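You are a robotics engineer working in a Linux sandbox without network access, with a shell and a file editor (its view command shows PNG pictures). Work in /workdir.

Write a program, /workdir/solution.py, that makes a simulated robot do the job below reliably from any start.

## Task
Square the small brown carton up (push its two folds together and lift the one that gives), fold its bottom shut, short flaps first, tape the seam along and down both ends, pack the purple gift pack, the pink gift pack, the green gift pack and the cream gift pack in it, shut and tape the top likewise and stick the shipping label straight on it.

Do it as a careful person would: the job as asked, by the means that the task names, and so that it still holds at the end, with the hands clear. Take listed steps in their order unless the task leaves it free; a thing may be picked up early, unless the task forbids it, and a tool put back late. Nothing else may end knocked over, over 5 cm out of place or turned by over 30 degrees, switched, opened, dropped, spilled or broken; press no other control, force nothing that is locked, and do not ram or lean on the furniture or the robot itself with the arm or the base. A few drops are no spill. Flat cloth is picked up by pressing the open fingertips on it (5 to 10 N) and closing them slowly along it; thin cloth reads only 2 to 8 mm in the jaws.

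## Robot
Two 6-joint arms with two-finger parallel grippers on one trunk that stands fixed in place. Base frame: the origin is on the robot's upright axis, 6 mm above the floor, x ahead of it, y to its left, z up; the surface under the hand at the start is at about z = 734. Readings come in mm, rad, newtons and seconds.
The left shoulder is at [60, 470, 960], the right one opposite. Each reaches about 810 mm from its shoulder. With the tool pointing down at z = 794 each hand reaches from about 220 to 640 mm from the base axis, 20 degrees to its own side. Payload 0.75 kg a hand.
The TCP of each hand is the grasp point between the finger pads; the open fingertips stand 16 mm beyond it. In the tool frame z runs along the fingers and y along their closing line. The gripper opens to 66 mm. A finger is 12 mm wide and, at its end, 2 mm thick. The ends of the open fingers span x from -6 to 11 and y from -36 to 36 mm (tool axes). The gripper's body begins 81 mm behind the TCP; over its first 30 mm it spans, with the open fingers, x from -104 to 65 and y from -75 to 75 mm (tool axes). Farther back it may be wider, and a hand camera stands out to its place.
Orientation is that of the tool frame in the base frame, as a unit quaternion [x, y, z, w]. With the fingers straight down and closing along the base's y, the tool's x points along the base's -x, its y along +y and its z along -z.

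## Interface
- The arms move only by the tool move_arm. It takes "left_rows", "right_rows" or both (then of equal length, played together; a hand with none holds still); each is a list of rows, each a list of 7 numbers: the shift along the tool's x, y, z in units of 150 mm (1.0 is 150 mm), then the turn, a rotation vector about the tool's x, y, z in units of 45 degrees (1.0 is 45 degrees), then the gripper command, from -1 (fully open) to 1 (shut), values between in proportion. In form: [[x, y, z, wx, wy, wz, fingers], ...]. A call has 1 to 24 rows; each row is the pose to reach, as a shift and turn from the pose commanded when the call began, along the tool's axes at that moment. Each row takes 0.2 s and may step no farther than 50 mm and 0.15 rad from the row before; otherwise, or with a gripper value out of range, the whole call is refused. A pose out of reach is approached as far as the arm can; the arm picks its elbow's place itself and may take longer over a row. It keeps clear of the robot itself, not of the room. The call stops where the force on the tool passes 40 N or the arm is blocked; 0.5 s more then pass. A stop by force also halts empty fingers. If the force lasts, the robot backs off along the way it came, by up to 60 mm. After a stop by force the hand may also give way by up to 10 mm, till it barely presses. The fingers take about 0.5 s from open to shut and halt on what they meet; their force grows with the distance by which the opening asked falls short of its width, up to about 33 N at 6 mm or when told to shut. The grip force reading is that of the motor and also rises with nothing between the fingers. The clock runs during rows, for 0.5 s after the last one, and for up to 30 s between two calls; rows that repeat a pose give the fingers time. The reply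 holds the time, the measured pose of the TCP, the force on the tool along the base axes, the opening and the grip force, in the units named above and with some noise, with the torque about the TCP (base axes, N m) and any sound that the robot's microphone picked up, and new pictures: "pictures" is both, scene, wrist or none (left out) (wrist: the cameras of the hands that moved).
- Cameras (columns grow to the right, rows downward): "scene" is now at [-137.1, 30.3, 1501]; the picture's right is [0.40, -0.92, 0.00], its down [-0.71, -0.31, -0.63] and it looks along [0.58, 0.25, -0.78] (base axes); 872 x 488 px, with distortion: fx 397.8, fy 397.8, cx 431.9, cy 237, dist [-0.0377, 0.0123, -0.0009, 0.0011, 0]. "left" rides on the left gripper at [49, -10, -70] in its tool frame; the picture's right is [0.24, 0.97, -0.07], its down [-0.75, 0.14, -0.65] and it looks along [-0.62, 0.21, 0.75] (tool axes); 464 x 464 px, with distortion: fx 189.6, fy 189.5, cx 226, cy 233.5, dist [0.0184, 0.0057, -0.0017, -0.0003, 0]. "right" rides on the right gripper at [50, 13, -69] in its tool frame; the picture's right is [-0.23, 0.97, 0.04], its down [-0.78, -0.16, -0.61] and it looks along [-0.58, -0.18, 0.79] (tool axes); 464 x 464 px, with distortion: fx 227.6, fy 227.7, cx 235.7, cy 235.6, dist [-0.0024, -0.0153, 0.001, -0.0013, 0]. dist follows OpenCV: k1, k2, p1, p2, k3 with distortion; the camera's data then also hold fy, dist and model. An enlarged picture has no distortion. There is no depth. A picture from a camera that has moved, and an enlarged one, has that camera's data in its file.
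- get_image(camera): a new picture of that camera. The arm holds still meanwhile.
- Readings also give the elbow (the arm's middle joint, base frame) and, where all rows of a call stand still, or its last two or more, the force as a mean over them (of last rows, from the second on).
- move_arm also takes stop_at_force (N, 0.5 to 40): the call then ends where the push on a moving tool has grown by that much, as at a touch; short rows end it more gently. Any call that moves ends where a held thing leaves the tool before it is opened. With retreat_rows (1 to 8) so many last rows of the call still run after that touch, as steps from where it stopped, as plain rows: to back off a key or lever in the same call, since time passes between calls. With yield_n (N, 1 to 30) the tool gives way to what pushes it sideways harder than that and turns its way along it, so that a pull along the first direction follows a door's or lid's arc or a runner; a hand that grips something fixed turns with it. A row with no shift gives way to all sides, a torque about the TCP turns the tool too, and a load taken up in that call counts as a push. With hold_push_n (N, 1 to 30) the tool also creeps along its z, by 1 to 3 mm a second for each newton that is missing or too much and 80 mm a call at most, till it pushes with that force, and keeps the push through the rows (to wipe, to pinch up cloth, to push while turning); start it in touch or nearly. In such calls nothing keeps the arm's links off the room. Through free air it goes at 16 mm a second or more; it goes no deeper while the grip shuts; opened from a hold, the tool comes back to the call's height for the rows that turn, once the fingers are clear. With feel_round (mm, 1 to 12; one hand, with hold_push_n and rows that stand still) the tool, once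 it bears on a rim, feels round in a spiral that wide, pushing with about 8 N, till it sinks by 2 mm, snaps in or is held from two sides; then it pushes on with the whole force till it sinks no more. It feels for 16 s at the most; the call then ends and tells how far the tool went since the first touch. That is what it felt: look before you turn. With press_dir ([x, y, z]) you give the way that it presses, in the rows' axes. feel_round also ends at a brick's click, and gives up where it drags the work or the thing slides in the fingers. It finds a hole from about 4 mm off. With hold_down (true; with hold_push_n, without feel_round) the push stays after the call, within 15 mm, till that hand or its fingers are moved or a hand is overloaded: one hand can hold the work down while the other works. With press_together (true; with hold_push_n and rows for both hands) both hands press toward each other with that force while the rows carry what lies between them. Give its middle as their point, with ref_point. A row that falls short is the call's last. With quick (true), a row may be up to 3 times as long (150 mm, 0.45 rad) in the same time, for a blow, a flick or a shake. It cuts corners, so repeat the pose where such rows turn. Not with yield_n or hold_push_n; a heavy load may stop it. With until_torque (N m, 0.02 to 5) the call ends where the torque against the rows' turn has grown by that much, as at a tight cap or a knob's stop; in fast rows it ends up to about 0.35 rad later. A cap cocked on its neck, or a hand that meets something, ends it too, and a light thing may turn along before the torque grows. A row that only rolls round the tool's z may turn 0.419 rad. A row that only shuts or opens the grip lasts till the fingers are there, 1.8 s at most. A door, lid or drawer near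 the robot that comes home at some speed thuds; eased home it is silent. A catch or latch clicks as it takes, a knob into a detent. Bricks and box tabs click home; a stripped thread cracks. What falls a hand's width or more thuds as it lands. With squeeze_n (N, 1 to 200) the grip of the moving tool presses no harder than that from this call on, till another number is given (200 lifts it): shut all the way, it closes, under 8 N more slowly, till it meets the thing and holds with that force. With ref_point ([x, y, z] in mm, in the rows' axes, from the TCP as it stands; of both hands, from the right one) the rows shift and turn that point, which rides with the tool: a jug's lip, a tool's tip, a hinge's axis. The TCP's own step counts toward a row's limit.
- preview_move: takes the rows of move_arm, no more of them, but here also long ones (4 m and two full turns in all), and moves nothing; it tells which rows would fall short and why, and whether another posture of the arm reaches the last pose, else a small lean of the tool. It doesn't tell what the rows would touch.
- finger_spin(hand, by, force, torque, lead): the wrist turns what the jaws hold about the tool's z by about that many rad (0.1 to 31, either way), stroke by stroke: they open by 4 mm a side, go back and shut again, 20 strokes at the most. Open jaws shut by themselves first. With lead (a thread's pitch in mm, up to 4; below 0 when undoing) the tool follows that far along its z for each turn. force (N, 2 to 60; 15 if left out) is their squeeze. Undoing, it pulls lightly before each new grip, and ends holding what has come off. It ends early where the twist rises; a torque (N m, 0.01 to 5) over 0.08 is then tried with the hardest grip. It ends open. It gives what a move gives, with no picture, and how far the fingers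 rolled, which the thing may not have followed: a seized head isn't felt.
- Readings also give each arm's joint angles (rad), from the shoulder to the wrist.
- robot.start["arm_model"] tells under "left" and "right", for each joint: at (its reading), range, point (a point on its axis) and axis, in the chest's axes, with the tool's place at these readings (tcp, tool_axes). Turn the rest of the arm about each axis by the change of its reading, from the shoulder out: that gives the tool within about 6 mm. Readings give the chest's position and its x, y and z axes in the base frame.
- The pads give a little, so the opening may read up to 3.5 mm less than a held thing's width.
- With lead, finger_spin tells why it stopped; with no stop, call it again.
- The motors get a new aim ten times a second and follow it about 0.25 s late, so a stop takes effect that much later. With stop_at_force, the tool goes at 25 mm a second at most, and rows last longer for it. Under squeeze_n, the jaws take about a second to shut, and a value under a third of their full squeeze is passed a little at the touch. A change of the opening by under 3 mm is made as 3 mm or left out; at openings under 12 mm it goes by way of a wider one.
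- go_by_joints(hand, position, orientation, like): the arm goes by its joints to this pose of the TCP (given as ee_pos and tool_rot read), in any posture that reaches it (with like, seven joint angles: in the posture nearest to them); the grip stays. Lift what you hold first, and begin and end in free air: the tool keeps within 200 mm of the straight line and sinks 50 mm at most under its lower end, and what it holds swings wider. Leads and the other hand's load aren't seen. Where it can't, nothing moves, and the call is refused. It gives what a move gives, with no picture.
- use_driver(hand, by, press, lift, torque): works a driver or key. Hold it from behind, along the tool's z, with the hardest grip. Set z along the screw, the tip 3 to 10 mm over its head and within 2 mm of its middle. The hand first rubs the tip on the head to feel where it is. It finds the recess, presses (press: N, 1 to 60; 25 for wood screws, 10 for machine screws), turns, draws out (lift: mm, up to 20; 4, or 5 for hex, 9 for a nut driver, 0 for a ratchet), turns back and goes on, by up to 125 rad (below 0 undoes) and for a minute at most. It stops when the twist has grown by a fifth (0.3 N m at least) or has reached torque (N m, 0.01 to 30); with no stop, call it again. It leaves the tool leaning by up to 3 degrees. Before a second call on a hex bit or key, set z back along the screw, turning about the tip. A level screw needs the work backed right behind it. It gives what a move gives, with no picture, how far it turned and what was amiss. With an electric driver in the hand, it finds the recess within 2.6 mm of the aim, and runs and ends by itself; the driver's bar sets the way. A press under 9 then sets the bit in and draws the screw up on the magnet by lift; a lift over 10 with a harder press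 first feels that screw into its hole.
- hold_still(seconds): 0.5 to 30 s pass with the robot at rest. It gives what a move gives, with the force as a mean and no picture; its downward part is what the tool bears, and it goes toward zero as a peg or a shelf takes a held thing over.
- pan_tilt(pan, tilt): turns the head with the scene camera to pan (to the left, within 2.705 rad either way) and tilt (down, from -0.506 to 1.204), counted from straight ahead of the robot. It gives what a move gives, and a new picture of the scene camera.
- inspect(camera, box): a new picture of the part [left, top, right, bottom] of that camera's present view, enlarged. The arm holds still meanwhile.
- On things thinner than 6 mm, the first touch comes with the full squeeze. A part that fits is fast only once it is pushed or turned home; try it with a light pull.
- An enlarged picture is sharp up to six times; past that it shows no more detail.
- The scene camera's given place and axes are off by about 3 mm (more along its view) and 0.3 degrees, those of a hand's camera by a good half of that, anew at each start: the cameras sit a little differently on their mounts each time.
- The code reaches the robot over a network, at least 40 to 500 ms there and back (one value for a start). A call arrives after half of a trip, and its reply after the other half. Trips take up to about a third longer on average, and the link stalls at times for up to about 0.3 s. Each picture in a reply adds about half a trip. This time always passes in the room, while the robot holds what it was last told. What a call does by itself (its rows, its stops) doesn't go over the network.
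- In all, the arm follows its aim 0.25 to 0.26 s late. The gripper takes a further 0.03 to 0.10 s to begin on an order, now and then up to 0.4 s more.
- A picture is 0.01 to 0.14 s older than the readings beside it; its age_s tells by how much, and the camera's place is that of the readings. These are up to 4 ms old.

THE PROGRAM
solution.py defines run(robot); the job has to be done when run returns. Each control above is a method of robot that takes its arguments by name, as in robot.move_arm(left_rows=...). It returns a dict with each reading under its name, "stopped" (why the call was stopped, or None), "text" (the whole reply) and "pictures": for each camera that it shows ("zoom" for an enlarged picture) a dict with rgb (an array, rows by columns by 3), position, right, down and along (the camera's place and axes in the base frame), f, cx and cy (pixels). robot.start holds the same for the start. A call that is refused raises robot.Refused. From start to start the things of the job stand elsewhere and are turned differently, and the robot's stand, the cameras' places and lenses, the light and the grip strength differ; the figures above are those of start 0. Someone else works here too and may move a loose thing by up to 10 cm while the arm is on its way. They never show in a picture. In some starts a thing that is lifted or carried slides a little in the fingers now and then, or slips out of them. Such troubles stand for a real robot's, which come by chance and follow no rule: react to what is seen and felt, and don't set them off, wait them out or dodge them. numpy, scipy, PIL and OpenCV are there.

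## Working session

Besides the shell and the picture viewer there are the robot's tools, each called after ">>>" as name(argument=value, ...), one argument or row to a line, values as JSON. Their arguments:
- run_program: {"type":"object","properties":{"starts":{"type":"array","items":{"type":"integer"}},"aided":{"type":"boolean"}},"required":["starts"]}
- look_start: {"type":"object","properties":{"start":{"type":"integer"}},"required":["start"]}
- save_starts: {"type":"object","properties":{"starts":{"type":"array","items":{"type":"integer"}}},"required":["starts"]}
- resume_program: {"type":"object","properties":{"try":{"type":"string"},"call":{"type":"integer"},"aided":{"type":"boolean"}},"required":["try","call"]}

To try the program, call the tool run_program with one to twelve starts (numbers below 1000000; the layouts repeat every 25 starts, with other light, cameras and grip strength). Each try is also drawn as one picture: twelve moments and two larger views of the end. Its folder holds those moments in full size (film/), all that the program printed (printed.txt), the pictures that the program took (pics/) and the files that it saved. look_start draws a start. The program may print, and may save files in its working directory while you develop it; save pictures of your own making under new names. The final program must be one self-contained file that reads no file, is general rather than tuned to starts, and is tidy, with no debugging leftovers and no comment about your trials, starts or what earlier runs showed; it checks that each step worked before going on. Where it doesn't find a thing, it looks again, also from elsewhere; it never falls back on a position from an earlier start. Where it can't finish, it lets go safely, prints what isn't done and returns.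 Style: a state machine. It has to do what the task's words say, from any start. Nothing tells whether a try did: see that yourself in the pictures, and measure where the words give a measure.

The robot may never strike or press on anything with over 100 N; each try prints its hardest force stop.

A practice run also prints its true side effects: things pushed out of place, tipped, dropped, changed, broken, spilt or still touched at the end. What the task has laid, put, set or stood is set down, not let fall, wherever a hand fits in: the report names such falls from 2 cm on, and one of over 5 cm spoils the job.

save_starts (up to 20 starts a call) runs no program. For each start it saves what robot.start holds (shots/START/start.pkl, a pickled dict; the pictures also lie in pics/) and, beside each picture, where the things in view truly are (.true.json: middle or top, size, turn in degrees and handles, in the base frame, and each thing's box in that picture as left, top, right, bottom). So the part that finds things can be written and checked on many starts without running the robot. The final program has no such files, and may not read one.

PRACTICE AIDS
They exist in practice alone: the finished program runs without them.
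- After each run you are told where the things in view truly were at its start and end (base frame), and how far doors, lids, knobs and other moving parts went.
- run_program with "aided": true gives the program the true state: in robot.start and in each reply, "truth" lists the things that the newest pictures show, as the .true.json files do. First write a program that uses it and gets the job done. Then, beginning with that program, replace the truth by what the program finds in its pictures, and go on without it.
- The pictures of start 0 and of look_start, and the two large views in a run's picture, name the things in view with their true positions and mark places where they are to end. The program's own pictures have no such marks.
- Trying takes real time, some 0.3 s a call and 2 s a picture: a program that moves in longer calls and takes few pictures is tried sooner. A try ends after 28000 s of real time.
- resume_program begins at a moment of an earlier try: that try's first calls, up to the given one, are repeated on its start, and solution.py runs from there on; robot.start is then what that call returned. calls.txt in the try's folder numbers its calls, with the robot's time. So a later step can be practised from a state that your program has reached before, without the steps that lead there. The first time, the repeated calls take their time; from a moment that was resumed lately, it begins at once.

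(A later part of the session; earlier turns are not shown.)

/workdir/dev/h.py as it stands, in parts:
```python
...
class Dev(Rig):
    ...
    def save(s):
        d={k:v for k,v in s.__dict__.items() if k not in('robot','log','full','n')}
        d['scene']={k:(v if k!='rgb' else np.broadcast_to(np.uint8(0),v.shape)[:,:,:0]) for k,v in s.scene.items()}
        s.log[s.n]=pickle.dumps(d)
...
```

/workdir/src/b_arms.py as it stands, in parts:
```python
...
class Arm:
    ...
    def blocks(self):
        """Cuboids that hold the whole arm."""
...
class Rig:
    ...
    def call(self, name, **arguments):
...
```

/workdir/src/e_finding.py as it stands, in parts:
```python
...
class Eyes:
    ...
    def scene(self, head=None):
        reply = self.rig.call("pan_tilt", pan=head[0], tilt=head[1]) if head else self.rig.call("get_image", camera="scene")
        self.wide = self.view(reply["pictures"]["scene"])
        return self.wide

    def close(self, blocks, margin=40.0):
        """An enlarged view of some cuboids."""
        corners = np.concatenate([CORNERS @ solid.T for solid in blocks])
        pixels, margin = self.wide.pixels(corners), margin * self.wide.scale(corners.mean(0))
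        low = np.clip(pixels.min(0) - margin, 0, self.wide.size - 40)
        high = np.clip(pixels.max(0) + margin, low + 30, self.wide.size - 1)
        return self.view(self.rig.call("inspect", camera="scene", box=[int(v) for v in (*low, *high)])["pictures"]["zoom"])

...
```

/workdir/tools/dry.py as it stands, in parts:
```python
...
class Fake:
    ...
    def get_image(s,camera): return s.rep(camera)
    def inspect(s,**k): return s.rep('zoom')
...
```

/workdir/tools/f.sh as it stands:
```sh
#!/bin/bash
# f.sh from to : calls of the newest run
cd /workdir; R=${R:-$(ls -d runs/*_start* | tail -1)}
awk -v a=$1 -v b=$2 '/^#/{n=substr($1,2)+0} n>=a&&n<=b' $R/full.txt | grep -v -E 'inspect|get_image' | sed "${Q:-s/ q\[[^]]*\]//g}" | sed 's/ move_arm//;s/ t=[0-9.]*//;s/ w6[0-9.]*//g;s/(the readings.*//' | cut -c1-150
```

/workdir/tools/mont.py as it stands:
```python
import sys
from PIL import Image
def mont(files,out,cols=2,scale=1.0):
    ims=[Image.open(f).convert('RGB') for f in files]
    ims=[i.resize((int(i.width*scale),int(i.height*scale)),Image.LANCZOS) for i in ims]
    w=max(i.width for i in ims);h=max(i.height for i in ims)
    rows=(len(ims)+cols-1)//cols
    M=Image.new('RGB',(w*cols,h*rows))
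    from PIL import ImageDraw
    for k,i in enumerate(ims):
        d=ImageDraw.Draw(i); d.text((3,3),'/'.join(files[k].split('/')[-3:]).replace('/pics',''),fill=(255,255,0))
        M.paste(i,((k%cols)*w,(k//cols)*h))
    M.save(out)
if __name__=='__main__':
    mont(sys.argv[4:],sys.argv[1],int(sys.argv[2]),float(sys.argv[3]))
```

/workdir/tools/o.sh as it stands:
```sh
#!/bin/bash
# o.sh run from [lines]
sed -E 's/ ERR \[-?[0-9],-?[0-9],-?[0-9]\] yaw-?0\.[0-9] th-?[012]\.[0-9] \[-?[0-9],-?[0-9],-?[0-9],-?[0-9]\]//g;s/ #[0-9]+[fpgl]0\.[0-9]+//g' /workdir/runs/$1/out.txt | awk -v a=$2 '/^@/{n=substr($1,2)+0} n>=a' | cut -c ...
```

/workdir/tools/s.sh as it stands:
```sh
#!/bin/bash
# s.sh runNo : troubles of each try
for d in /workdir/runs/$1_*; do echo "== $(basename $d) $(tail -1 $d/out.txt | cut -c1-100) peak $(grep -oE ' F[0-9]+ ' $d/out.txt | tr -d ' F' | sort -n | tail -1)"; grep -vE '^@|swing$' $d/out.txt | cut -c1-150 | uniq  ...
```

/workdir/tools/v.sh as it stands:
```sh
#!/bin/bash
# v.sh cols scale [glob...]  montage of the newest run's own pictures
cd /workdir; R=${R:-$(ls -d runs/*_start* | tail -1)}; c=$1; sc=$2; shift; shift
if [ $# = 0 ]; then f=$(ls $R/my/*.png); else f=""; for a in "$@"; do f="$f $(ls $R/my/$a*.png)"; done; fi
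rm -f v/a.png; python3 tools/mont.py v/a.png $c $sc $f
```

>>> run_program(
  starts=[12,13,14,15,16,17,29],
)

```text
start 12: the program ran to its end; ended at 1146 s after 527 calls; force stops 0; side effects: none; picture: runs/123_start12/film.png
truly, at the start (base frame, mm): small brown carton middle [443.0, 128.0, 744.0], turned -110.0 degrees; purple gift pack middle [381.0, 360.0, 759.0], turned -88.0 degrees; small brown carton inside top [401.0, 143.0, 831.0], turned -110.0 degrees; pink gift pack middle [571.0, 357.0, 759.0], turned -70.0 degrees; green gift pack middle [278.0, 361.0, 759.0], turned 103.0 degrees; cream gift pack middle [487.0, 364.0, 759.0], turned 106.0 degrees; shipping label middle [587.0, -195.0, 818.0], turned -84.0 degrees; small brown carton back wall middle [385.0, -32.0, 754.0], turned to 178.0 degrees (shut 90.0, open 0.0); small brown carton back bottom flap middle [296.0, 0.0, 754.0], turned to 0.0 degrees (shut 90.0, open 0.0); small brown carton back top flap middle [473.0, -64.0, 754.0], turned to 0.0 degrees (shut 90.0, open 0.0); small brown carton front bottom flap middle [354.0, 160.0, 744.0], turned to 0.0 degrees (shut 90.0, open 0.0); small brown carton left wall middle [455.0, 161.0, 751.0], turned to 2.0 degrees (shut 90.0, open 0.0); small brown carton left bottom flap middle [370.0, 192.0, 751.0], turned to 0.0 degrees (shut 90.0, open 0.0); small brown carton front top flap middle [531.0, 96.0, 744.0], turned to 0.0 degrees (shut 90.0, open 0.0); small brown carton left top flap middle [539.0, 131.0, 751.0], turned to 0.0 degrees (shut 90.0, open 0.0); label feeder middle [613.0, -192.0, 780.0], turned -84.0 degrees
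truly, at the end (base frame, mm): small brown carton middle [387.0, 2.0, 795.0], turned -176.0 degrees; purple gift pack middle [318.0, 83.0, 766.0], turned -87.0 degrees; pink gift pack middle [381.0, 95.0, 762.0], turned -87.0 degrees; green gift pack middle [310.0, 82.0, 799.0], turned 94.0 degrees; cream gift pack middle [373.0, 89.0, 795.0], turned 94.0 degrees; shipping label middle [381.0, 51.0, 848.0], turned -86.0 degrees; red tape gun middle [332.0, -351.0, 772.0], turned 24.0 degrees; white liner pad middle [404.0, -647.0, 757.0], turned -89.0 degrees; small brown carton back wall middle [374.0, 176.0, 795.0], turned to 90.1 degrees (shut 90.0, open 0.0); small brown carton back top flap middle [377.0, 132.0, 846.0], turned to 90.1 degrees (shut 90.0, open 0.0)
truly, parts that move: small brown carton back wall turns from 90 (shut) to 0 (open) degrees: 178 at the start, 46.7 to 178 on the way, 90.1 at the end; small brown carton back bottom flap turns from 90 (shut) to 0 (open) degrees: 0 at the start, 0 to 90.2 on the way, 90 at the end; small brown carton back top flap turns from 90 (shut) to 0 (open) degrees: 0 at the start, -48.8 to 90.2 on the way, 90.1 at the end; small brown carton front bottom flap turns from 90 (shut) to 0 (open) degrees: 0 at the start, -0.2 to 90.4 on the way, 90 at the end; small brown carton left wall turns from 90 (shut) to 0 (open) degrees: 2 at the start, 2 to 133.3 on the way, 89.9 at the end; small brown carton left bottom flap turns from 90 (shut) to 0 (open) degrees: 0 at the start, -1 to 163.4 on the way, 89.8 at the end; small brown carton front top flap turns from 90 (shut) to 0 (open) degrees: 0 at the start, -48.7 to 90.3 on the way, 90.2 at the end; small brown carton left top flap turns from 90 (shut) to 0 (open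) degrees: 0 at the start, 0 to 158.7 on the way, 89.9 at the end

start 13: the program ran to its end; ended at 988 s after 506 calls; force stops 0; side effects: none; picture: runs/123_start13/film.png
truly, at the start (base frame, mm): small brown carton middle [455.0, 92.0, 747.0], turned -99.0 degrees; purple gift pack middle [348.0, 325.0, 762.0], turned 85.0 degrees; small brown carton inside top [411.0, 99.0, 834.0], turned -99.0 degrees; pink gift pack middle [437.0, 370.0, 762.0], turned 85.0 degrees; green gift pack middle [584.0, 401.0, 762.0], turned 56.0 degrees; cream gift pack middle [263.0, 298.0, 762.0], turned 94.0 degrees; shipping label middle [607.0, -232.0, 821.0], turned -87.0 degrees; small brown carton back bottom flap middle [337.0, -61.0, 757.0], turned to 0.0 degrees (shut 90.0, open 0.0); small brown carton back wall middle [429.0, -75.0, 757.0], turned to 178.0 degrees (shut 90.0, open 0.0); small brown carton front bottom flap middle [362.0, 107.0, 747.0], turned to 0.0 degrees (shut 90.0, open 0.0); small brown carton left bottom flap middle [371.0, 141.0, 754.0], turned to 0.0 degrees (shut 90.0, open 0.0); small brown carton left wall middle [460.0, 127.0, 754.0], turned to 2.0 degrees (shut 90.0, open 0.0); small brown carton back top flap middle [522.0, -90.0, 757.0], turned to 0.0 degrees (shut 90.0, open 0.0); small brown carton front top flap middle [548.0, 78.0, 747.0], turned to 0.0 degrees (shut 90.0, open 0.0); small brown carton left top flap middle [549.0, 114.0, 754.0], turned to 0.0 degrees (shut 90.0, open 0.0); red tape gun middle [359.0, -353.0, 774.0], turned 20.0 degrees
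truly, at the end (base frame, mm): small brown carton middle [393.0, 2.0, 798.0], turned -176.0 degrees; purple gift pack middle [326.0, 80.0, 769.0], turned 92.0 degrees; pink gift pack middle [389.0, 88.0, 765.0], turned 91.0 degrees; green gift pack middle [314.0, 81.0, 801.0], turned 94.0 degrees; cream gift pack middle [380.0, 87.0, 798.0], turned 91.0 degrees; shipping label middle [385.0, 51.0, 851.0], turned -87.0 degrees; red tape gun middle [366.0, -352.0, 774.0], turned 20.0 degrees; white liner pad middle [442.0, -668.0, 759.0], turned -86.0 degrees; small brown carton back wall middle [382.0, 175.0, 798.0], turned to 90.0 degrees (shut 90.0, open 0.0); small brown carton back top flap middle [384.0, 132.0, 849.0], turned to 89.4 degrees (shut 90.0, open 0.0)
truly, parts that move: small brown carton back bottom flap turns from 90 (shut) to 0 (open) degrees: 0 at the start, -0.2 to 90 on the way, 90 at the end; small brown carton back wall turns from 90 (shut) to 0 (open) degrees: 178 at the start, 46.2 to 178 on the way, 90 at the end; small brown carton front bottom flap turns from 90 (shut) to 0 (open) degrees: 0 at the start, -0.1 to 90.3 on the way, 90 at the end; small brown carton left bottom flap turns from 90 (shut) to 0 (open) degrees: 0 at the start, -1.2 to 163.1 on the way, 89.7 at the end; small brown carton left wall turns from 90 (shut) to 0 (open) degrees: 2 at the start, 2 to 133.8 on the way, 90 at the end; small brown carton back top flap turns from 90 (shut) to 0 (open) degrees: 0 at the start, -44.4 to 89.5 on the way, 89.4 at the end; small brown carton front top flap turns from 90 (shut) to 0 (open) degrees: 0 at the start, -44.1 to 90.3 on the way, 90.1 at the end; small brown carton left top flap turns from 90 (shut) to 0 (open) degrees: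 0 at the start, 0 to 159.5 on the way, 89.9 at the end

start 14: the program ran to its end; ended at 640 s after 362 calls; force stops 1, the hardest at 42 N; side effects: none; picture: runs/123_start14/film.png
truly, at the start (base frame, mm): small brown carton middle [406.0, 126.0, 732.0], turned -86.0 degrees; purple gift pack middle [608.0, 158.0, 748.0], turned -85.0 degrees; small brown carton inside top [361.0, 123.0, 819.0], turned -86.0 degrees; pink gift pack middle [447.0, 391.0, 748.0], turned 97.0 degrees; green gift pack middle [364.0, 389.0, 748.0], turned 109.0 degrees; cream gift pack middle [295.0, 332.0, 748.0], turned 96.0 degrees; shipping label middle [665.0, -163.0, 806.0], turned -86.0 degrees; small brown carton back bottom flap middle [323.0, -50.0, 742.0], turned to 0.0 degrees (shut 90.0, open 0.0); small brown carton back wall middle [417.0, -44.0, 742.0], turned to 178.0 degrees (shut 90.0, open 0.0); small brown carton back top flap middle [510.0, -38.0, 742.0], turned to 0.0 degrees (shut 90.0, open 0.0); small brown carton front bottom flap middle [312.0, 120.0, 732.0], turned to 0.0 degrees (shut 90.0, open 0.0); small brown carton left bottom flap middle [314.0, 155.0, 739.0], turned to 0.0 degrees (shut 90.0, open 0.0); small brown carton left wall middle [403.0, 161.0, 739.0], turned to 2.0 degrees (shut 90.0, open 0.0); small brown carton front top flap middle [499.0, 132.0, 732.0], turned to 0.0 degrees (shut 90.0, open 0.0); small brown carton left top flap middle [493.0, 167.0, 739.0], turned to 0.0 degrees (shut 90.0, open 0.0); red tape gun middle [465.0, -328.0, 760.0], turned 32.0 degrees
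truly, at the end (base frame, mm): small brown carton middle [342.0, -66.0, 783.0], turned 155.0 degrees; purple gift pack middle [434.0, 436.0, 756.0], turned 93.0 degrees; small brown carton inside top [379.0, 13.0, 739.0], turned 155.0 degrees; pink gift pack middle [479.0, 389.0, 748.0], turned 93.0 degrees; green gift pack middle [364.0, 389.0, 748.0], turned 109.0 degrees; cream gift pack middle [295.0, 332.0, 748.0], turned 96.0 degrees; shipping label middle [665.0, -163.0, 806.0], turned -86.0 degrees; red tape gun middle [474.0, -324.0, 760.0], turned 31.0 degrees; small brown carton back top flap middle [420.0, 111.0, 873.0], turned to -27.4 degrees (shut 90.0, open 0.0); small brown carton front top flap middle [333.0, -84.0, 872.0], turned to -27.4 degrees (shut 90.0, open 0.0)
truly, parts that move: small brown carton back bottom flap turns from 90 (shut) to 0 (open) degrees: 0 at the start, -0.1 to 89.9 on the way, 89.8 at the end; small brown carton back wall turns from 90 (shut) to 0 (open) degrees: 178 at the start, 46.5 to 178 on the way, 91.6 at the end; small brown carton back top flap turns from 90 (shut) to 0 (open) degrees: 0 at the start, -48.3 to 0.9 on the way, -27.4 at the end; small brown carton front bottom flap turns from 90 (shut) to 0 (open) degrees: 0 at the start, 0 to 90.4 on the way, 90.2 at the end; small brown carton left bottom flap turns from 90 (shut) to 0 (open) degrees: 0 at the start, -0.9 to 162.4 on the way, 90 at the end; small brown carton left wall turns from 90 (shut) to 0 (open) degrees: 2 at the start, 2 to 133.5 on the way, 88.4 at the end; small brown carton front top flap turns from 90 (shut) to 0 (open) degrees: 0 at the start, -47.9 to 4 on the way, -27.4 at the end; small brown carton left top flap turns from 90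 (shut) to 0 (open) degrees: 0 at the start, 0 to 0.1 on the way, 0.1 at the end

start 15: the program ran to its end; ended at 1141 s after 536 calls; force stops 0; side effects: none; picture: runs/123_start15/film.png
truly, at the start (base frame, mm): small brown carton middle [358.0, 121.0, 746.0], turned -74.0 degrees; purple gift pack middle [468.0, 347.0, 762.0], turned -88.0 degrees; small brown carton inside top [316.0, 109.0, 833.0], turned -74.0 degrees; pink gift pack middle [383.0, 344.0, 762.0], turned -101.0 degrees; green gift pack middle [615.0, 408.0, 762.0], turned 155.0 degrees; cream gift pack middle [294.0, 364.0, 762.0], turned -88.0 degrees; shipping label middle [692.0, -161.0, 820.0], turned -90.0 degrees; small brown carton back wall middle [405.0, -42.0, 756.0], turned to 178.0 degrees (shut 90.0, open 0.0); small brown carton back bottom flap middle [315.0, -68.0, 756.0], turned to 0.0 degrees (shut 90.0, open 0.0); small brown carton back top flap middle [495.0, -16.0, 756.0], turned to 0.0 degrees (shut 90.0, open 0.0); small brown carton front bottom flap middle [268.0, 95.0, 746.0], turned to 0.0 degrees (shut 90.0, open 0.0); small brown carton left wall middle [349.0, 155.0, 753.0], turned to 2.0 degrees (shut 90.0, open 0.0); small brown carton left bottom flap middle [262.0, 130.0, 753.0], turned to 0.0 degrees (shut 90.0, open 0.0); small brown carton front top flap middle [449.0, 147.0, 746.0], turned to 0.0 degrees (shut 90.0, open 0.0); small brown carton left top flap middle [435.0, 180.0, 753.0], turned to 0.0 degrees (shut 90.0, open 0.0); red tape gun middle [467.0, -271.0, 774.0], turned 56.0 degrees
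truly, at the end (base frame, mm): small brown carton middle [396.0, 2.0, 797.0], turned -176.0 degrees; purple gift pack middle [327.0, 96.0, 769.0], turned -86.0 degrees; small brown carton inside top [390.0, 88.0, 752.0], turned -176.0 degrees; pink gift pack middle [393.0, 101.0, 766.0], turned -85.0 degrees; green gift pack middle [316.0, 95.0, 804.0], turned 95.0 degrees; cream gift pack middle [385.0, 100.0, 800.0], turned -85.0 degrees; shipping label middle [387.0, 48.0, 850.0], turned -86.0 degrees; small brown carton back wall middle [382.0, 175.0, 797.0], turned to 90.6 degrees (shut 90.0, open 0.0); small brown carton back top flap middle [385.0, 132.0, 848.0], turned to 90.0 degrees (shut 90.0, open 0.0); red tape gun middle [474.0, -263.0, 774.0], turned 56.0 degrees
truly, parts that move: small brown carton back wall turns from 90 (shut) to 0 (open) degrees: 178 at the start, 46.3 to 178 on the way, 90.6 at the end; small brown carton back bottom flap turns from 90 (shut) to 0 (open) degrees: 0 at the start, 0 to 90.3 on the way, 90 at the end; small brown carton back top flap turns from 90 (shut) to 0 (open) degrees: 0 at the start, -48.3 to 90.1 on the way, 90 at the end; small brown carton front bottom flap turns from 90 (shut) to 0 (open) degrees: 0 at the start, 0 to 90 on the way, 90 at the end; small brown carton left wall turns from 90 (shut) to 0 (open) degrees: 2 at the start, 2 to 133.7 on the way, 89.4 at the end; small brown carton left bottom flap turns from 90 (shut) to 0 (open) degrees: 0 at the start, 0 to 164.3 on the way, 90.3 at the end; small brown carton front top flap turns from 90 (shut) to 0 (open) degrees: 0 at the start, -49.7 to 90.3 on the way, 90.1 at the end; small brown carton left top flap turns from 90 (shut) to 0 (open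) degrees: 0 at the start, 0 to 159.5 on the way, 89.9 at the end

start 16: the program ran to its end; ended at 1123 s after 508 calls; force stops 0; side effects: none; picture: runs/123_start16/film.png
truly, at the start (base frame, mm): small brown carton middle [443.0, 88.0, 743.0], turned -93.0 degrees; purple gift pack middle [422.0, 306.0, 758.0], turned -95.0 degrees; small brown carton inside top [399.0, 91.0, 829.0], turned -93.0 degrees; pink gift pack middle [648.0, 369.0, 758.0], turned -172.0 degrees; green gift pack middle [516.0, 298.0, 758.0], turned -92.0 degrees; cream gift pack middle [328.0, 316.0, 758.0], turned 94.0 degrees; shipping label middle [666.0, -230.0, 816.0], turned -93.0 degrees; small brown carton back bottom flap middle [340.0, -76.0, 753.0], turned to 0.0 degrees (shut 90.0, open 0.0); small brown carton front bottom flap middle [349.0, 93.0, 743.0], turned to 0.0 degrees (shut 90.0, open 0.0); small brown carton left bottom flap middle [355.0, 128.0, 750.0], turned to 0.0 degrees (shut 90.0, open 0.0); small brown carton back wall middle [434.0, -82.0, 753.0], turned to 178.0 degrees (shut 90.0, open 0.0); small brown carton left wall middle [445.0, 123.0, 750.0], turned to 2.0 degrees (shut 90.0, open 0.0); small brown carton back top flap middle [527.0, -87.0, 753.0], turned to 0.0 degrees (shut 90.0, open 0.0); small brown carton front top flap middle [537.0, 83.0, 743.0], turned to 0.0 degrees (shut 90.0, open 0.0); small brown carton left top flap middle [535.0, 118.0, 750.0], turned to 0.0 degrees (shut 90.0, open 0.0); gold ribbon reel middle [755.0, 450.0, 752.0], turned -105.0 degrees
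truly, at the end (base frame, mm): small brown carton middle [391.0, 1.0, 793.0], turned -177.0 degrees; purple gift pack middle [325.0, 82.0, 765.0], turned -87.0 degrees; green gift pack middle [313.0, 86.0, 799.0], turned -88.0 degrees; cream gift pack middle [382.0, 86.0, 796.0], turned 91.0 degrees; shipping label middle [379.0, 47.0, 847.0], turned -88.0 degrees; red tape gun middle [430.0, -358.0, 770.0], turned -38.0 degrees; small brown carton back wall middle [380.0, 174.0, 793.0], turned to 90.9 degrees (shut 90.0, open 0.0); small brown carton back top flap middle [382.0, 131.0, 844.0], turned to 89.9 degrees (shut 90.0, open 0.0)
truly, parts that move: small brown carton back bottom flap turns from 90 (shut) to 0 (open) degrees: 0 at the start, 0 to 90.1 on the way, 90 at the end; small brown carton front bottom flap turns from 90 (shut) to 0 (open) degrees: 0 at the start, 0 to 90.4 on the way, 90 at the end; small brown carton left bottom flap turns from 90 (shut) to 0 (open) degrees: 0 at the start, -1.4 to 162.6 on the way, 89.7 at the end; small brown carton back wall turns from 90 (shut) to 0 (open) degrees: 178 at the start, 45 to 178 on the way, 90.9 at the end; small brown carton left wall turns from 90 (shut) to 0 (open) degrees: 2 at the start, 2 to 135 on the way, 89.1 at the end; small brown carton back top flap turns from 90 (shut) to 0 (open) degrees: 0 at the start, -48 to 90 on the way, 89.9 at the end; small brown carton front top flap turns from 90 (shut) to 0 (open) degrees: 0 at the start, -49.6 to 90.3 on the way, 90.1 at the end; small brown carton left top flap turns from 90 (shut) to 0 (open) degrees: 0 at the start, 0 to 160.5 on the way, 89.9 at the end

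start 17: the program ran to its end; ended at 1265 s after 616 calls; force stops 0; side effects: none; picture: runs/123_start17/film.png
truly, at the start (base frame, mm): purple gift pack middle [583.0, 94.0, 760.0], turned -70.0 degrees; small brown carton inside top [329.0, 90.0, 830.0], turned -96.0 degrees; pink gift pack middle [375.0, 318.0, 760.0], turned 69.0 degrees; green gift pack middle [561.0, 289.0, 760.0], turned -74.0 degrees; cream gift pack middle [454.0, 310.0, 760.0], turned -102.0 degrees; shipping label middle [578.0, -245.0, 817.0], turned -96.0 degrees; small brown carton back wall middle [355.0, -84.0, 753.0], turned to 178.0 degrees (shut 90.0, open 0.0); small brown carton back bottom flap middle [261.0, -74.0, 753.0], turned to 0.0 degrees (shut 90.0, open 0.0); small brown carton back top flap middle [448.0, -95.0, 753.0], turned to 0.0 degrees (shut 90.0, open 0.0); small brown carton left wall middle [378.0, 120.0, 750.0], turned to 2.0 degrees (shut 90.0, open 0.0); small brown carton left bottom flap middle [288.0, 130.0, 750.0], turned to 0.0 degrees (shut 90.0, open 0.0); small brown carton front bottom flap middle [280.0, 95.0, 743.0], turned to 0.0 degrees (shut 90.0, open 0.0); small brown carton front top flap middle [467.0, 74.0, 743.0], turned to 0.0 degrees (shut 90.0, open 0.0); small brown carton left top flap middle [467.0, 110.0, 750.0], turned to 0.0 degrees (shut 90.0, open 0.0); red tape gun middle [354.0, -381.0, 770.0], turned 37.0 degrees; label feeder middle [604.0, -248.0, 779.0], turned -96.0 degrees
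truly, at the end (base frame, mm): small brown carton middle [385.0, -3.0, 794.0], turned -178.0 degrees; purple gift pack middle [319.0, 79.0, 767.0], turned 92.0 degrees; green gift pack middle [308.0, 83.0, 805.0], turned -87.0 degrees; cream gift pack middle [372.0, 90.0, 801.0], turned -89.0 degrees; shipping label middle [373.0, 43.0, 846.0], turned -89.0 degrees; red tape gun middle [355.0, -376.0, 770.0], turned 40.0 degrees; white liner pad middle [387.0, -687.0, 754.0], turned -90.0 degrees; small brown carton back wall middle [377.0, 170.0, 794.0], turned to 90.6 degrees (shut 90.0, open 0.0); small brown carton back top flap middle [379.0, 127.0, 845.0], turned to 89.9 degrees (shut 90.0, open 0.0)
truly, parts that move: small brown carton back wall turns from 90 (shut) to 0 (open) degrees: 178 at the start, 47.1 to 178 on the way, 90.6 at the end; small brown carton back bottom flap turns from 90 (shut) to 0 (open) degrees: 0 at the start, -1 to 90 on the way, 90 at the end; small brown carton back top flap turns from 90 (shut) to 0 (open) degrees: 0 at the start, -48.8 to 90 on the way, 89.9 at the end; small brown carton left wall turns from 90 (shut) to 0 (open) degrees: 2 at the start, 2 to 132.9 on the way, 89.4 at the end; small brown carton left bottom flap turns from 90 (shut) to 0 (open) degrees: 0 at the start, -2.6 to 160.8 on the way, 89.7 at the end; small brown carton front bottom flap turns from 90 (shut) to 0 (open) degrees: 0 at the start, 0 to 90.3 on the way, 90 at the end; small brown carton front top flap turns from 90 (shut) to 0 (open) degrees: 0 at the start, -48.2 to 90.3 on the way, 90.1 at the end; small brown carton left top flap turns from 90 (shut) to 0 (open) degrees: 0 at the start, 0 to 160.8 on the way, 89.8 at the end

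start 29: the program ran to its end; ended at 1117 s after 572 calls; force stops 0; side effects: none; picture: runs/123_start29/film.png
truly, at the start (base frame, mm): small brown carton middle [349.0, 58.0, 746.0], turned -74.0 degrees; purple gift pack middle [294.0, 342.0, 760.0], turned -81.0 degrees; small brown carton inside top [306.0, 46.0, 833.0], turned -74.0 degrees; pink gift pack middle [384.0, 307.0, 760.0], turned -93.0 degrees; green gift pack middle [513.0, 172.0, 760.0], turned -79.0 degrees; cream gift pack middle [592.0, 333.0, 760.0], turned -57.0 degrees; shipping label middle [596.0, -272.0, 819.0], turned -73.0 degrees; small brown carton back wall middle [396.0, -105.0, 756.0], turned to 178.0 degrees (shut 90.0, open 0.0); small brown carton back bottom flap middle [306.0, -131.0, 756.0], turned to 0.0 degrees (shut 90.0, open 0.0); small brown carton front bottom flap middle [259.0, 32.0, 746.0], turned to 0.0 degrees (shut 90.0, open 0.0); small brown carton left wall middle [339.0, 92.0, 753.0], turned to 2.0 degrees (shut 90.0, open 0.0); small brown carton back top flap middle [486.0, -79.0, 756.0], turned to 0.0 degrees (shut 90.0, open 0.0); small brown carton left bottom flap middle [253.0, 67.0, 753.0], turned to 0.0 degrees (shut 90.0, open 0.0); small brown carton front top flap middle [439.0, 84.0, 746.0], turned to 0.0 degrees (shut 90.0, open 0.0); small brown carton left top flap middle [425.0, 117.0, 753.0], turned to 0.0 degrees (shut 90.0, open 0.0); red tape gun middle [354.0, -353.0, 773.0], turned 61.0 degrees
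truly, at the end (base frame, mm): small brown carton middle [392.0, -4.0, 796.0], turned -176.0 degrees; purple gift pack middle [326.0, 74.0, 768.0], turned -87.0 degrees; small brown carton inside top [387.0, 83.0, 752.0], turned -176.0 degrees; pink gift pack middle [387.0, 82.0, 764.0], turned 91.0 degrees; green gift pack middle [314.0, 75.0, 800.0], turned 93.0 degrees; cream gift pack middle [379.0, 86.0, 797.0], turned -89.0 degrees; shipping label middle [383.0, 40.0, 849.0], turned -86.0 degrees; red tape gun middle [359.0, -347.0, 773.0], turned 61.0 degrees; white liner pad middle [401.0, -710.0, 758.0], turned -90.0 degrees; small brown carton back wall middle [383.0, 170.0, 796.0], turned to 89.5 degrees (shut 90.0, open 0.0); small brown carton back top flap middle [385.0, 127.0, 848.0], turned to 89.5 degrees (shut 90.0, open 0.0)
truly, parts that move: small brown carton back wall turns from 90 (shut) to 0 (open) degrees: 178 at the start, 45.2 to 178 on the way, 89.5 at the end; small brown carton back bottom flap turns from 90 (shut) to 0 (open) degrees: 0 at the start, 0 to 90 on the way, 90 at the end; small brown carton front bottom flap turns from 90 (shut) to 0 (open) degrees: 0 at the start, -0.1 to 90.4 on the way, 90 at the end; small brown carton left wall turns from 90 (shut) to 0 (open) degrees: 2 at the start, 2 to 134.8 on the way, 90.5 at the end; small brown carton back top flap turns from 90 (shut) to 0 (open) degrees: 0 at the start, -32.7 to 89.6 on the way, 89.5 at the end; small brown carton left bottom flap turns from 90 (shut) to 0 (open) degrees: 0 at the start, -1.3 to 163.6 on the way, 89.7 at the end; small brown carton front top flap turns from 90 (shut) to 0 (open) degrees: 0 at the start, -32.2 to 90.3 on the way, 90.1 at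 the end; small brown carton left top flap turns from 90 (shut) to 0 (open) degrees: 0 at the start, 0 to 157.8 on the way, 89.9 at the end
```

```bash
cd /workdir && tools/s.sh 123; tools/o.sh 123_start14 41 8;  tools/o.sh 123_start14 270 30
```

```text
== 123_start12 @527 END [] peak 31
      1 take_gun: the tape gun sits askew in the hand
== 123_start13 @506 END [] peak 30
== 123_start14 @362 END ['pack the purple gift pack'] peak 40
      1    #68 L800 !! stopped in row 8 (left hand): the force on the tool passed its limit at 42 N 
      1 letting go: stopped in row 8 (left hand): the force on the tool passed its limit at 42 N (the readings are from after the stop)
      1 clear_packs: the purple gift pack did not get out of the way
      1 pack_gift: a thing is no longer where it was
      1 pack_gift: the purple gift pack is not between the fingers
      1    #335 L54 !! left hand out of reach: row 1 (row 1: the arm can't take that pose from this posture; short by 0.0 mm and 0.07 rad)
      1 letting go: left hand out of reach, approached as far as the arm can: row 1 (row 1: the arm can't take that pose from this posture
      2 pack_gift: the purple gift pack is not to be seen
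== 123_start15 @536 END [] peak 33
      1 spread_flaps: the long flaps do not stay spread
== 123_start16 @508 END [] peak 33
== 123_start17 @616 END [] peak 33
      1    #265 L665 !! right hand out of reach: row 3 (row 3: the arm would meet the robot's body; short by 13.0 mm and 0.0 rad)
      1 flip_carton: right hand out of reach, approached as far as the arm can: row 3 (row 3: the arm would meet the robot's body
      1 check_flipped: the carton has not turned over
      1 check_tape: tape covers 100% of the seam, 50% and 100% of the ends
      1    #584 L829 !! stopped in row 1 (right hand): the arm was blocked
      1 take_label: stopped in row 1 (right hand): the arm was blocked
      1    #585 L54 !! stopped in row 3 (right hand): the arm was blocked
      1 letting go: stopped in row 3 (right hand): the arm was blocked
== 123_start29 @572 END [] peak 30
      1 pack_gift: the cream gift pack is not between the fingers
@42 clear_packs F40 5s #44S0.67 #54S0.81 #56S0.68 #61S0.77
@78 clear_packs F0 4s #80S0.67 #90S0.83 #92S0.68
@92 place_carton F27 4s #96S0.65 #105S0.70 #115S0.81 #117S0.68
@117 open_carton F19 0s #121S0.72
@150 check_opened F4 2s #153Ly0.66 th18
@153 stand_carton F6 0s
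@160 check_standing F4 4s #162C0.68 [403,42,871] yaw-6.9 th15.0 [1,-1,0,1]
@162 square_carton F13 2s #167C0.73 [403,42,871] yaw-6.9 th15.0 [1,-1,-1,1] #176C0.70 [384,12,871] yaw1.6 th89.6 [0,0,-1,1]
@279 flip_carton F25 1s #280C0.63 [400,-22,870] yaw64.6 th88.5 [90,90,87,90]
   #296 swing
   #299 swing
@294 check_flipped F8 1s #301C0.75 [405,-21,787] yaw63.6 th91.6 [-1,1,-2,1] #301C0.44 [406,-22,870] yaw64.1 th90.7 [90,90,92,91] #302C0.75 [405,-21,787] yaw63.6 th91.6 [-1,1,-2,1]
@302 spread_flaps F13 1s #303C0.75 [405,-21,787] yaw63.6 th91.6 [-1,1,-2,1] #315C0.77 [378,12,787] yaw65.0 th91.7 [-1,1,-30,-27]
pack_gift: a thing is no longer where it was
@315 pack_gift F20 1s #316C0.76 [378,12,787] yaw65.0 th91.9 [-1,1,-30,-27] #321S0.35
pack_gift: the purple gift pack is not between the fingers
   #335 L54 !! left hand out of reach: row 1 (row 1: the arm can't take that pose from this posture; short by 0.0 mm and 0.07 rad)
letting go: left hand out of reach, approached as far as the arm can: row 1 (row 1: the arm can't take that pose from this posture
   #340 swing
@325 pack_gift F36 1s #326C0.77 [378,12,787] yaw65.0 th91.9 [-1,1,-30,-27] #331S0.35
pack_gift: the purple gift pack is not to be seen
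@340 pack_gift F7 1s #341C0.76 [378,12,787] yaw65.0 th91.9 [-1,1,-30,-27]
pack_gift: the purple gift pack is not to be seen
@351 pack_gift F7 1s #352C0.77 [378,12,787] yaw65.0 th91.8 [-1,1,-30,-27]
@362 END ['pack the purple gift pack']
```

```bash
cd /workdir && export R=runs/123_start14; Q='s/xx//' tools/f.sh 60 76; Q='s/xx//' tools/f.sh 330 335; tools/v.sh 3 0.8 057_ 077_ 078_ 318_ 321_ 343_
```

```text
#60 L748 l p[609,141,812] F[-13,8,0] s0 q[29,62,36,5,67,-58]
#62 L750 l p[610,153,764] F[3,-3,3] s0 q[28,64,41,6,60,-59]
#63 L751 l p[610,153,763] F[3,-1,3] w51.3 s13 q[28,64,42,6,60,-59]
#64 L755 l p[592,163,815] F[11,-7,-3] w51.3 s13 q[28,54,52,5,60,-59]
#65 L54 r p[285,-470,1081] F[4,0,1] s0 q[0,-27,112,0,92,0]
#66 L800 l p[506,388,891] F[8,-1,-3] w50.6 s12 q[13,21,95,-7,58,62]
#67 L800 l p[406,442,814] F[2,0,1] w50.6 s12 q[10,22,113,-12,56,107]
#68 L800 l p[411,442,785] F[1,-1,5] w50.4 s14 q[11,26,113,-14,51,109]
   !! ['stopped in row 8 (left hand): the force on the tool passed its limit at 42 N 
#69 L54 r p[285,-470,1081] F[-2,0,-1] s0 q[0,-27,112,0,92,0]
#70 L800 l p[401,443,813] F[0,-1,-6] w50.4 s14 q[10,22,113,-12,57,107]
#71 L800 l p[411,443,784] F[-15,1,37] w49.9 s13 q[10,26,113,-13,51,110]
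#72 L54 l p[410,443,786] F[-2,0,9] s0 q[10,26,113,-14,51,110]
#73 L56 l p[417,433,866] F[0,0,-4] s0 q[12,17,108,-11,65,107]
#74 L57 l p[283,471,1084] F[4,0,2] s0 q[-1,-26,111,0,95,-1]
#330 L748 l p[438,440,818] F[-5,0,20] s1 q[-2,21,113,16,49,-107]
#332 L750 l p[443,441,780] F[-14,2,33] s0 q[-2,26,113,18,42,-114]
#333 L751 l p[446,441,780] F[-11,1,31] s12 q[-2,26,113,19,41,-115]
#334 L54 r p[283,-470,1078] F[1,2,-4] s0 q[0,-25,111,0,94,0]
#335 L54 l p[446,441,781] F[-1,0,4] s0 q[-2,26,113,19,41,-115]
   !! ["left hand out of reach, approached as far as the arm can: row 1 (row 1: the arm can't take that pose from this posture; short by 0.0 mm and 0.ls: cannot access 'runs/123_start14/my/077_*.png': No such file or directory
ls: cannot access 'runs/123_start14/my/078_*.png': No such file or directory
```

View /workdir/v/a.png

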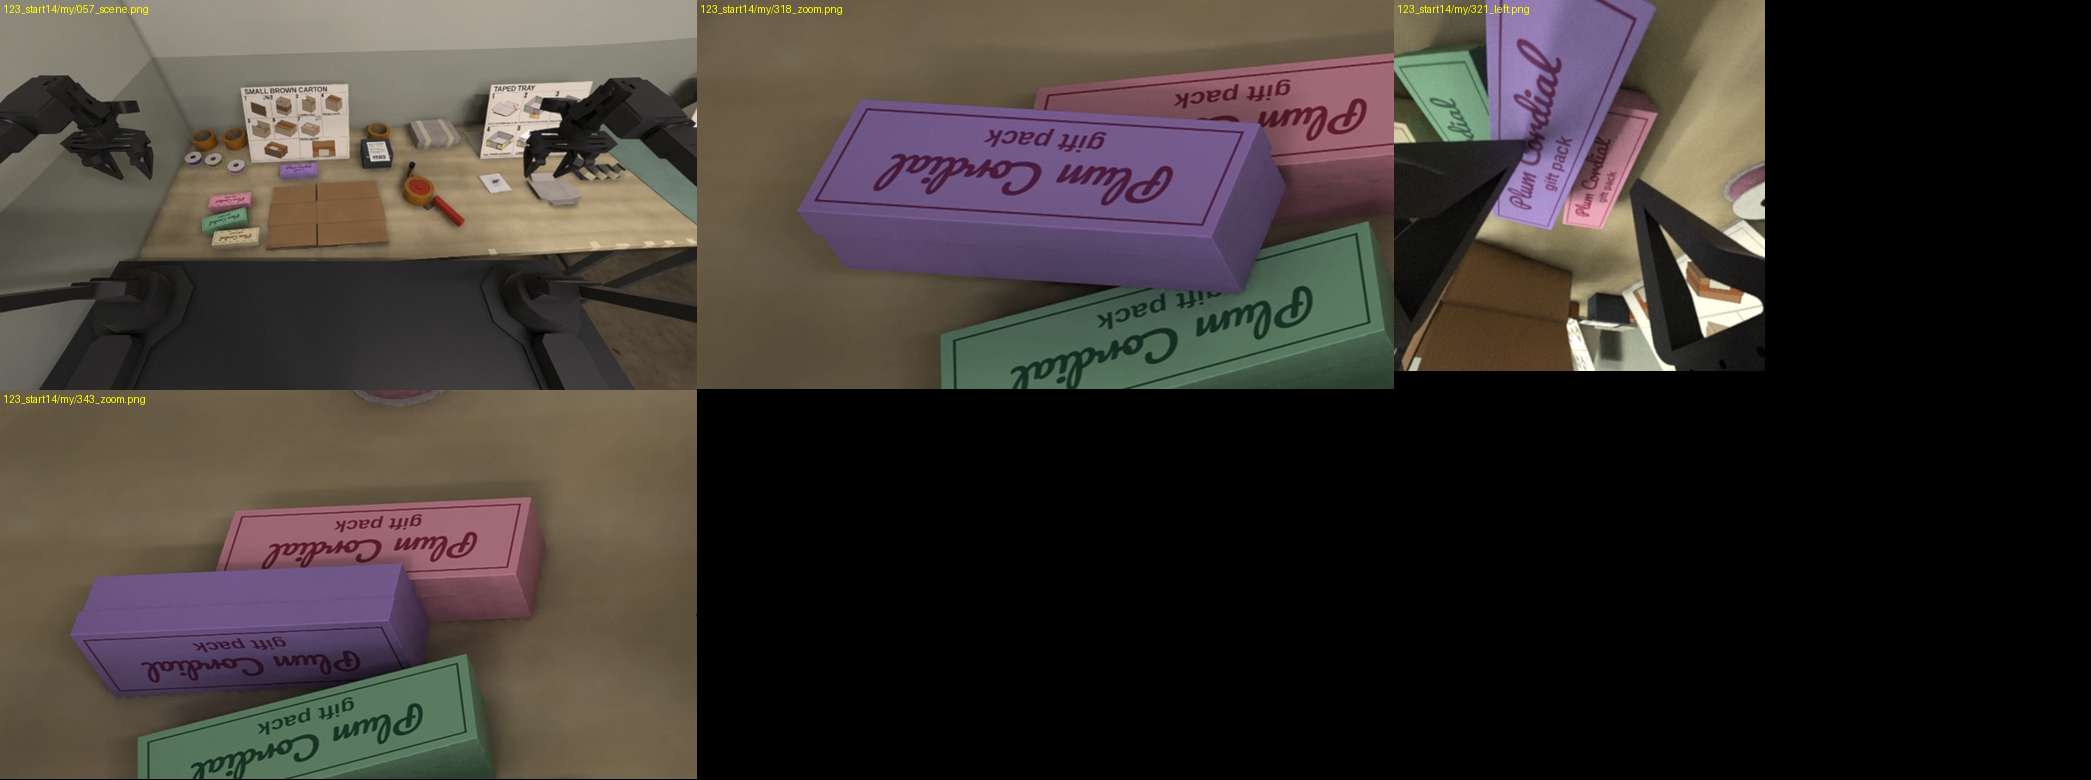

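```bash
cd /workdir && export R=runs/123_start17; tools/o.sh 123_start17 19 1; tools/o.sh 123_start17 245 12 | grep -v swing; Q='s/xx//' tools/f.sh 263 266; Q='s/xx//' tools/f.sh 282 286; Q='s/xx//' tools/f.sh 576 596; tools/o.sh 123_start17 480 30 | grep -v swing | W=230 cut -c1-230 | tail -16
```

```text
@19 calibrate_arms F7 9s #39cal0.68 [-1.1 -0.1 0.1 1.1 0.2 -3. ] [-3.2 -2.  1.8 10.2 -2.4 -1.8][4,0,-3] #41S0.64
@246 check_tape F12 1s #247C0.63 [391,-26,878] yaw64.3 th88.4 [90,90,88,90] #247C0.25 [362,-29,878] yaw63.6 th84.4 [90,90,43,51] #248C0.60 [391,-26,878] yaw64.3 th88.5 [90,90,88,90] #249T===
   #265 L665 !! right hand out of reach: row 3 (row 3: the arm would meet the robot's body; short by 13.0 mm and 0.0 rad)
flip_carton: right hand out of reach, approached as far as the arm can: row 3 (row 3: the arm would meet the robot's body
@256 flip_carton F9 1s #257C0.60 [391,-26,877] yaw64.3 th88.5 [90,90,88,90]
check_flipped: the carton has not turned over
@273 check_flipped F0 1s #274C0.34 [386,-27,794] yaw64.5 th87.5 [6,-3,0,-2] #274C0.61 [391,-26,877] yaw64.3 th88.5 [90,91,88,90] #275C0.60 [391,-26,877] yaw64.3 th88.5 [90,91,88,90]
#263 L664 go_by_joints r p[463,-291,923] F[1,2,2] w0.0 s26 q[20,3,135,-32,-16,-76]
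#264 L664 r p[324,-164,911] F[3,2,2] w0.0 s25 q[30,17,145,-46,-67,-112]
#265 L665 l p[441,89,863] F[-7,4,2] w0.0 s26 q[24,54,75,-100,-85,-74] r p[332,-146,877] F[-2,-2,4] w0.0 s25 q[33,26,141,-42,-70,-116]
   !! ["right hand out of reach, approached as far as the arm can: row 3 (row 3: the arm would meet the robot's body; short by 13.0 mm and 0.0 rad)"]
#266 L56 r p[313,-197,922] F[3,3,-5] w0.0 s26 q[24,11,150,-53,-68,-110]
#282 L664 go_by_joints r p[482,-314,932] F[0,2,1] w0.0 s26 q[17,3,132,-36,-12,-71]
#283 L664 r p[327,-168,912] F[2,0,2] w0.0 s26 q[26,17,143,-56,-68,-108]
#284 L665 l p[438,79,848] F[-8,4,3] w0.0 s25 q[25,56,74,-99,-84,-74] r p[339,-133,850] F[-2,-3,4] w0.0 s25 q[32,33,135,-48,-71,-116]
#285 L666 l p[441,80,851] F[-1,-2,-1] w0.0 s26 q[24,56,74,-98,-85,-75] r p[341,-131,851] F[-4,0,2] w0.0 s26 q[32,33,134,-49,-71,-115]
#286 L667 l p[449,75,921] F[15,13,-3] w0.0 s25 q[25,47,76,-98,-83,1] r p[353,-110,919] F[-6,-14,-4] w0.0 s26 q[42,17,137,-27,-54,-45]
#579 L825 r p[279,-470,1077] F[5,0,2] w23.9 s0 q[0,-26,112,0,94,0]
#580 L826 r p[480,-227,833] F[0,-1,2] w23.9 s0 q[48,35,119,-113,57,64]
#582 L828 r p[526,-239,817] F[-3,-3,4] w23.9 s0 q[42,40,113,-120,53,64]
#583 L829 r p[528,-238,818] F[-3,-1,0] w23.9 s0 q[42,40,113,-121,53,65]
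#584 L829 r p[528,-241,819] F[1,1,0] w23.9 s0 q[42,40,113,-120,53,64]
   !! ['stopped in row 1 (right hand): the arm was blocked; the commanded pose is now the measured one']
#585 L54 r p[528,-241,819] F[0,0,-1] w49.0 s0 q[42,40,113,-120,53,64]
   !! ['stopped in row 3 (right hand): the arm was blocked; the commanded pose is now the measured one']
#586 L54 r p[528,-241,819] F[0,1,-1] s0 q[42,40,113,-120,53,64]
#587 L56 r p[483,-235,866] F[4,4,-3] s0 q[47,29,121,-113,55,61]
#588 L57 r p[281,-470,1078] F[0,1,-4] s0 q[-1,-27,112,1,94,-1]
#591 L825 r p[280,-470,1079] F[1,0,-2] w23.6 s0 q[-1,-27,112,1,94,-1]
#592 L826 r p[480,-226,840] F[0,1,2] w23.6 s0 q[49,34,119,-113,57,65]
#594 L828 r p[529,-236,824] F[-4,-3,3] w23.6 s0 q[42,39,112,-120,53,65]
#595 L829 r p[531,-237,823] F[-1,0,2] w23.6 s0 q[41,39,112,-121,53,65]
#596 L829 r p[530,-238,822] F[0,-2,2] w23.6 s0 q[42,39,112,-120,53,65]
@495 hold_lid F19 1s #496C0.68 [381,11,794] yaw63.6 th90.6 [90,90,91,90] #505C0.63 [381,11,794] yaw63.6 th90.7 [90,90,90,90]
@505 take_gun F19 2s #506C0.64 [381,11,794] yaw63.6 th90.7 [90,91,89,90] #509S0.86 #513S0.84 #519H0.89[1,1,5][0,-2,-1] #520B-4,1.06
@520 lay_tape F21 0s
@541 put_gun_back F21 0s
@547 check_gun_back F6 1s #553S0.86
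@553 check_tape F12 1s #554C0.70 [381,11,794] yaw63.8 th90.7 [90,90,92,89] #554C0.29 [376,-8,794] yaw63.4 th89.0 [90,90,50,50] #555C0.70 [381,11,794] yaw63.6 th90.7 [90,90,92,90] #556T======
@563 clear_feeder F29 1s #564C0.68 [381,11,794] yaw63.6 th90.7 [90,90,92,90] #568C0.65 [382,11,794] yaw63.6 th90.9 [90,90,93,90] #576C0.66 [384,84,794] yaw92.3 th90.1 [89,90,90,88]
   #584 L829 !! stopped in row 1 (right hand): the arm was blocked
take_label: stopped in row 1 (right hand): the arm was blocked
   #585 L54 !! stopped in row 3 (right hand): the arm was blocked
letting go: stopped in row 3 (right hand): the arm was blocked
@576 take_label F7 0s #578S0.74 #581S0.57
@588 take_label F16 1s #590S0.74 #593S0.53 #600X-0.00
@600 stick_label F10 1s #601C0.67 [384,84,794] yaw92.3 th90.2 [89,90,90,88] #603C0.63 [384,85,794] yaw92.5 th90.4 [89,90,89,88]
@614 check_label F0 0s #615C0.59 [384,85,794] yaw92.7 th89.7 [88,90,89,88] #616S0.84 #616X0.80 #616X0.84[-9,1,0]yaw-1.1
@616 END []
```

```bash
cd /workdir && grep -B1 'blocked' runs/09[89]*/full.txt runs/1*/full.txt | grep -v '^--' | cut -c1-200 | tail -14; grep -E '^ *58[2-6]' runs/123_start17/calls.txt | cut -c1-400; cat >> dev/x1.py <<'E'

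def peek(job):
    job.eyes.scene(); job.eyes.close(job.right.blocks()[1:],20); job.rig.call('get_image',camera='right'); job.state=None
E
cat > solution.py <<'E'
from PIL import Image
def run(robot):
    Image.fromarray(robot.get_image(camera='scene')['pictures']['scene']['rgb']).save('a.png')
    Image.fromarray(robot.inspect(camera='scene',box=[440,120,760,330])['pictures']['zoom']['rgb']).save('b.png')
    Image.fromarray(robot.get_image(camera='right')['pictures']['right']['rgb']).save('c.png')
E
```

```text
runs/098_start6/full.txt-#165 L363 move_arm l p[492,107,964] F[9,1,4] w65.4 q[27,37,63,42,75,0] r p[358,-94,961] F[2,0,2] w65.4 q[40,9,110,51,37,25]
runs/098_start6/full.txt:   !! ['stopped in row 13 (left hand): the arm was blocked (hand on something outside); the commanded pose is now the measured one']
runs/098_start6/full.txt-#178 L363 move_arm l p[510,121,968] F[5,1,0] w65.1 q[24,43,51,42,85,-4] r p[362,-69,966] F[2,1,2] w65.7 q[45,10,108,48,30,36]
runs/098_start6/full.txt:   !! ['stopped in row 14 (left hand): the arm was blocked (hand on something outside); the commanded pose is now the measured one']
runs/098_start6/full.txt-#191 L363 move_arm l p[524,147,984] F[1,4,1] w65.1 q[21,36,63,45,76,-15] r p[367,-32,964] F[-1,2,1] w65.7 q[63,15,100,-44,31,-42]
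runs/098_start6/full.txt:   !! ['stopped in row 14 (left hand): the arm was blocked (hand on something outside); the commanded pose is now the measured one']
runs/115_start25/full.txt-#230 L542 move_arm r p[298,31,1061] F[2,4,1] w25.5 s32 q[71,11,114,30,-36,-68]
runs/115_start25/full.txt:   !! ['stopped in row 12 (right hand): the arm was blocked; the commanded pose is now the measured one']
runs/123_start17/full.txt-#584 L829 move_arm r p[528,-241,819] F[1,1,0] w23.9 s0 q[42,40,113,-120,53,64]
runs/123_start17/full.txt:   !! ['stopped in row 1 (right hand): the arm was blocked; the commanded pose is now the measured one']
runs/123_start17/full.txt-#585 L54 move_arm r p[528,-241,819] F[0,0,-1] w49.0 s0 q[42,40,113,-120,53,64]
runs/123_start17/full.txt:   !! ['stopped in row 3 (right hand): the arm was blocked; the commanded pose is now the measured one']
582 1183.0 s move_arm
583 1183.8 s move_arm
584 1185.1 s move_arm
585 1187.0 s move_arm
586 1188.3 s move_arm
```

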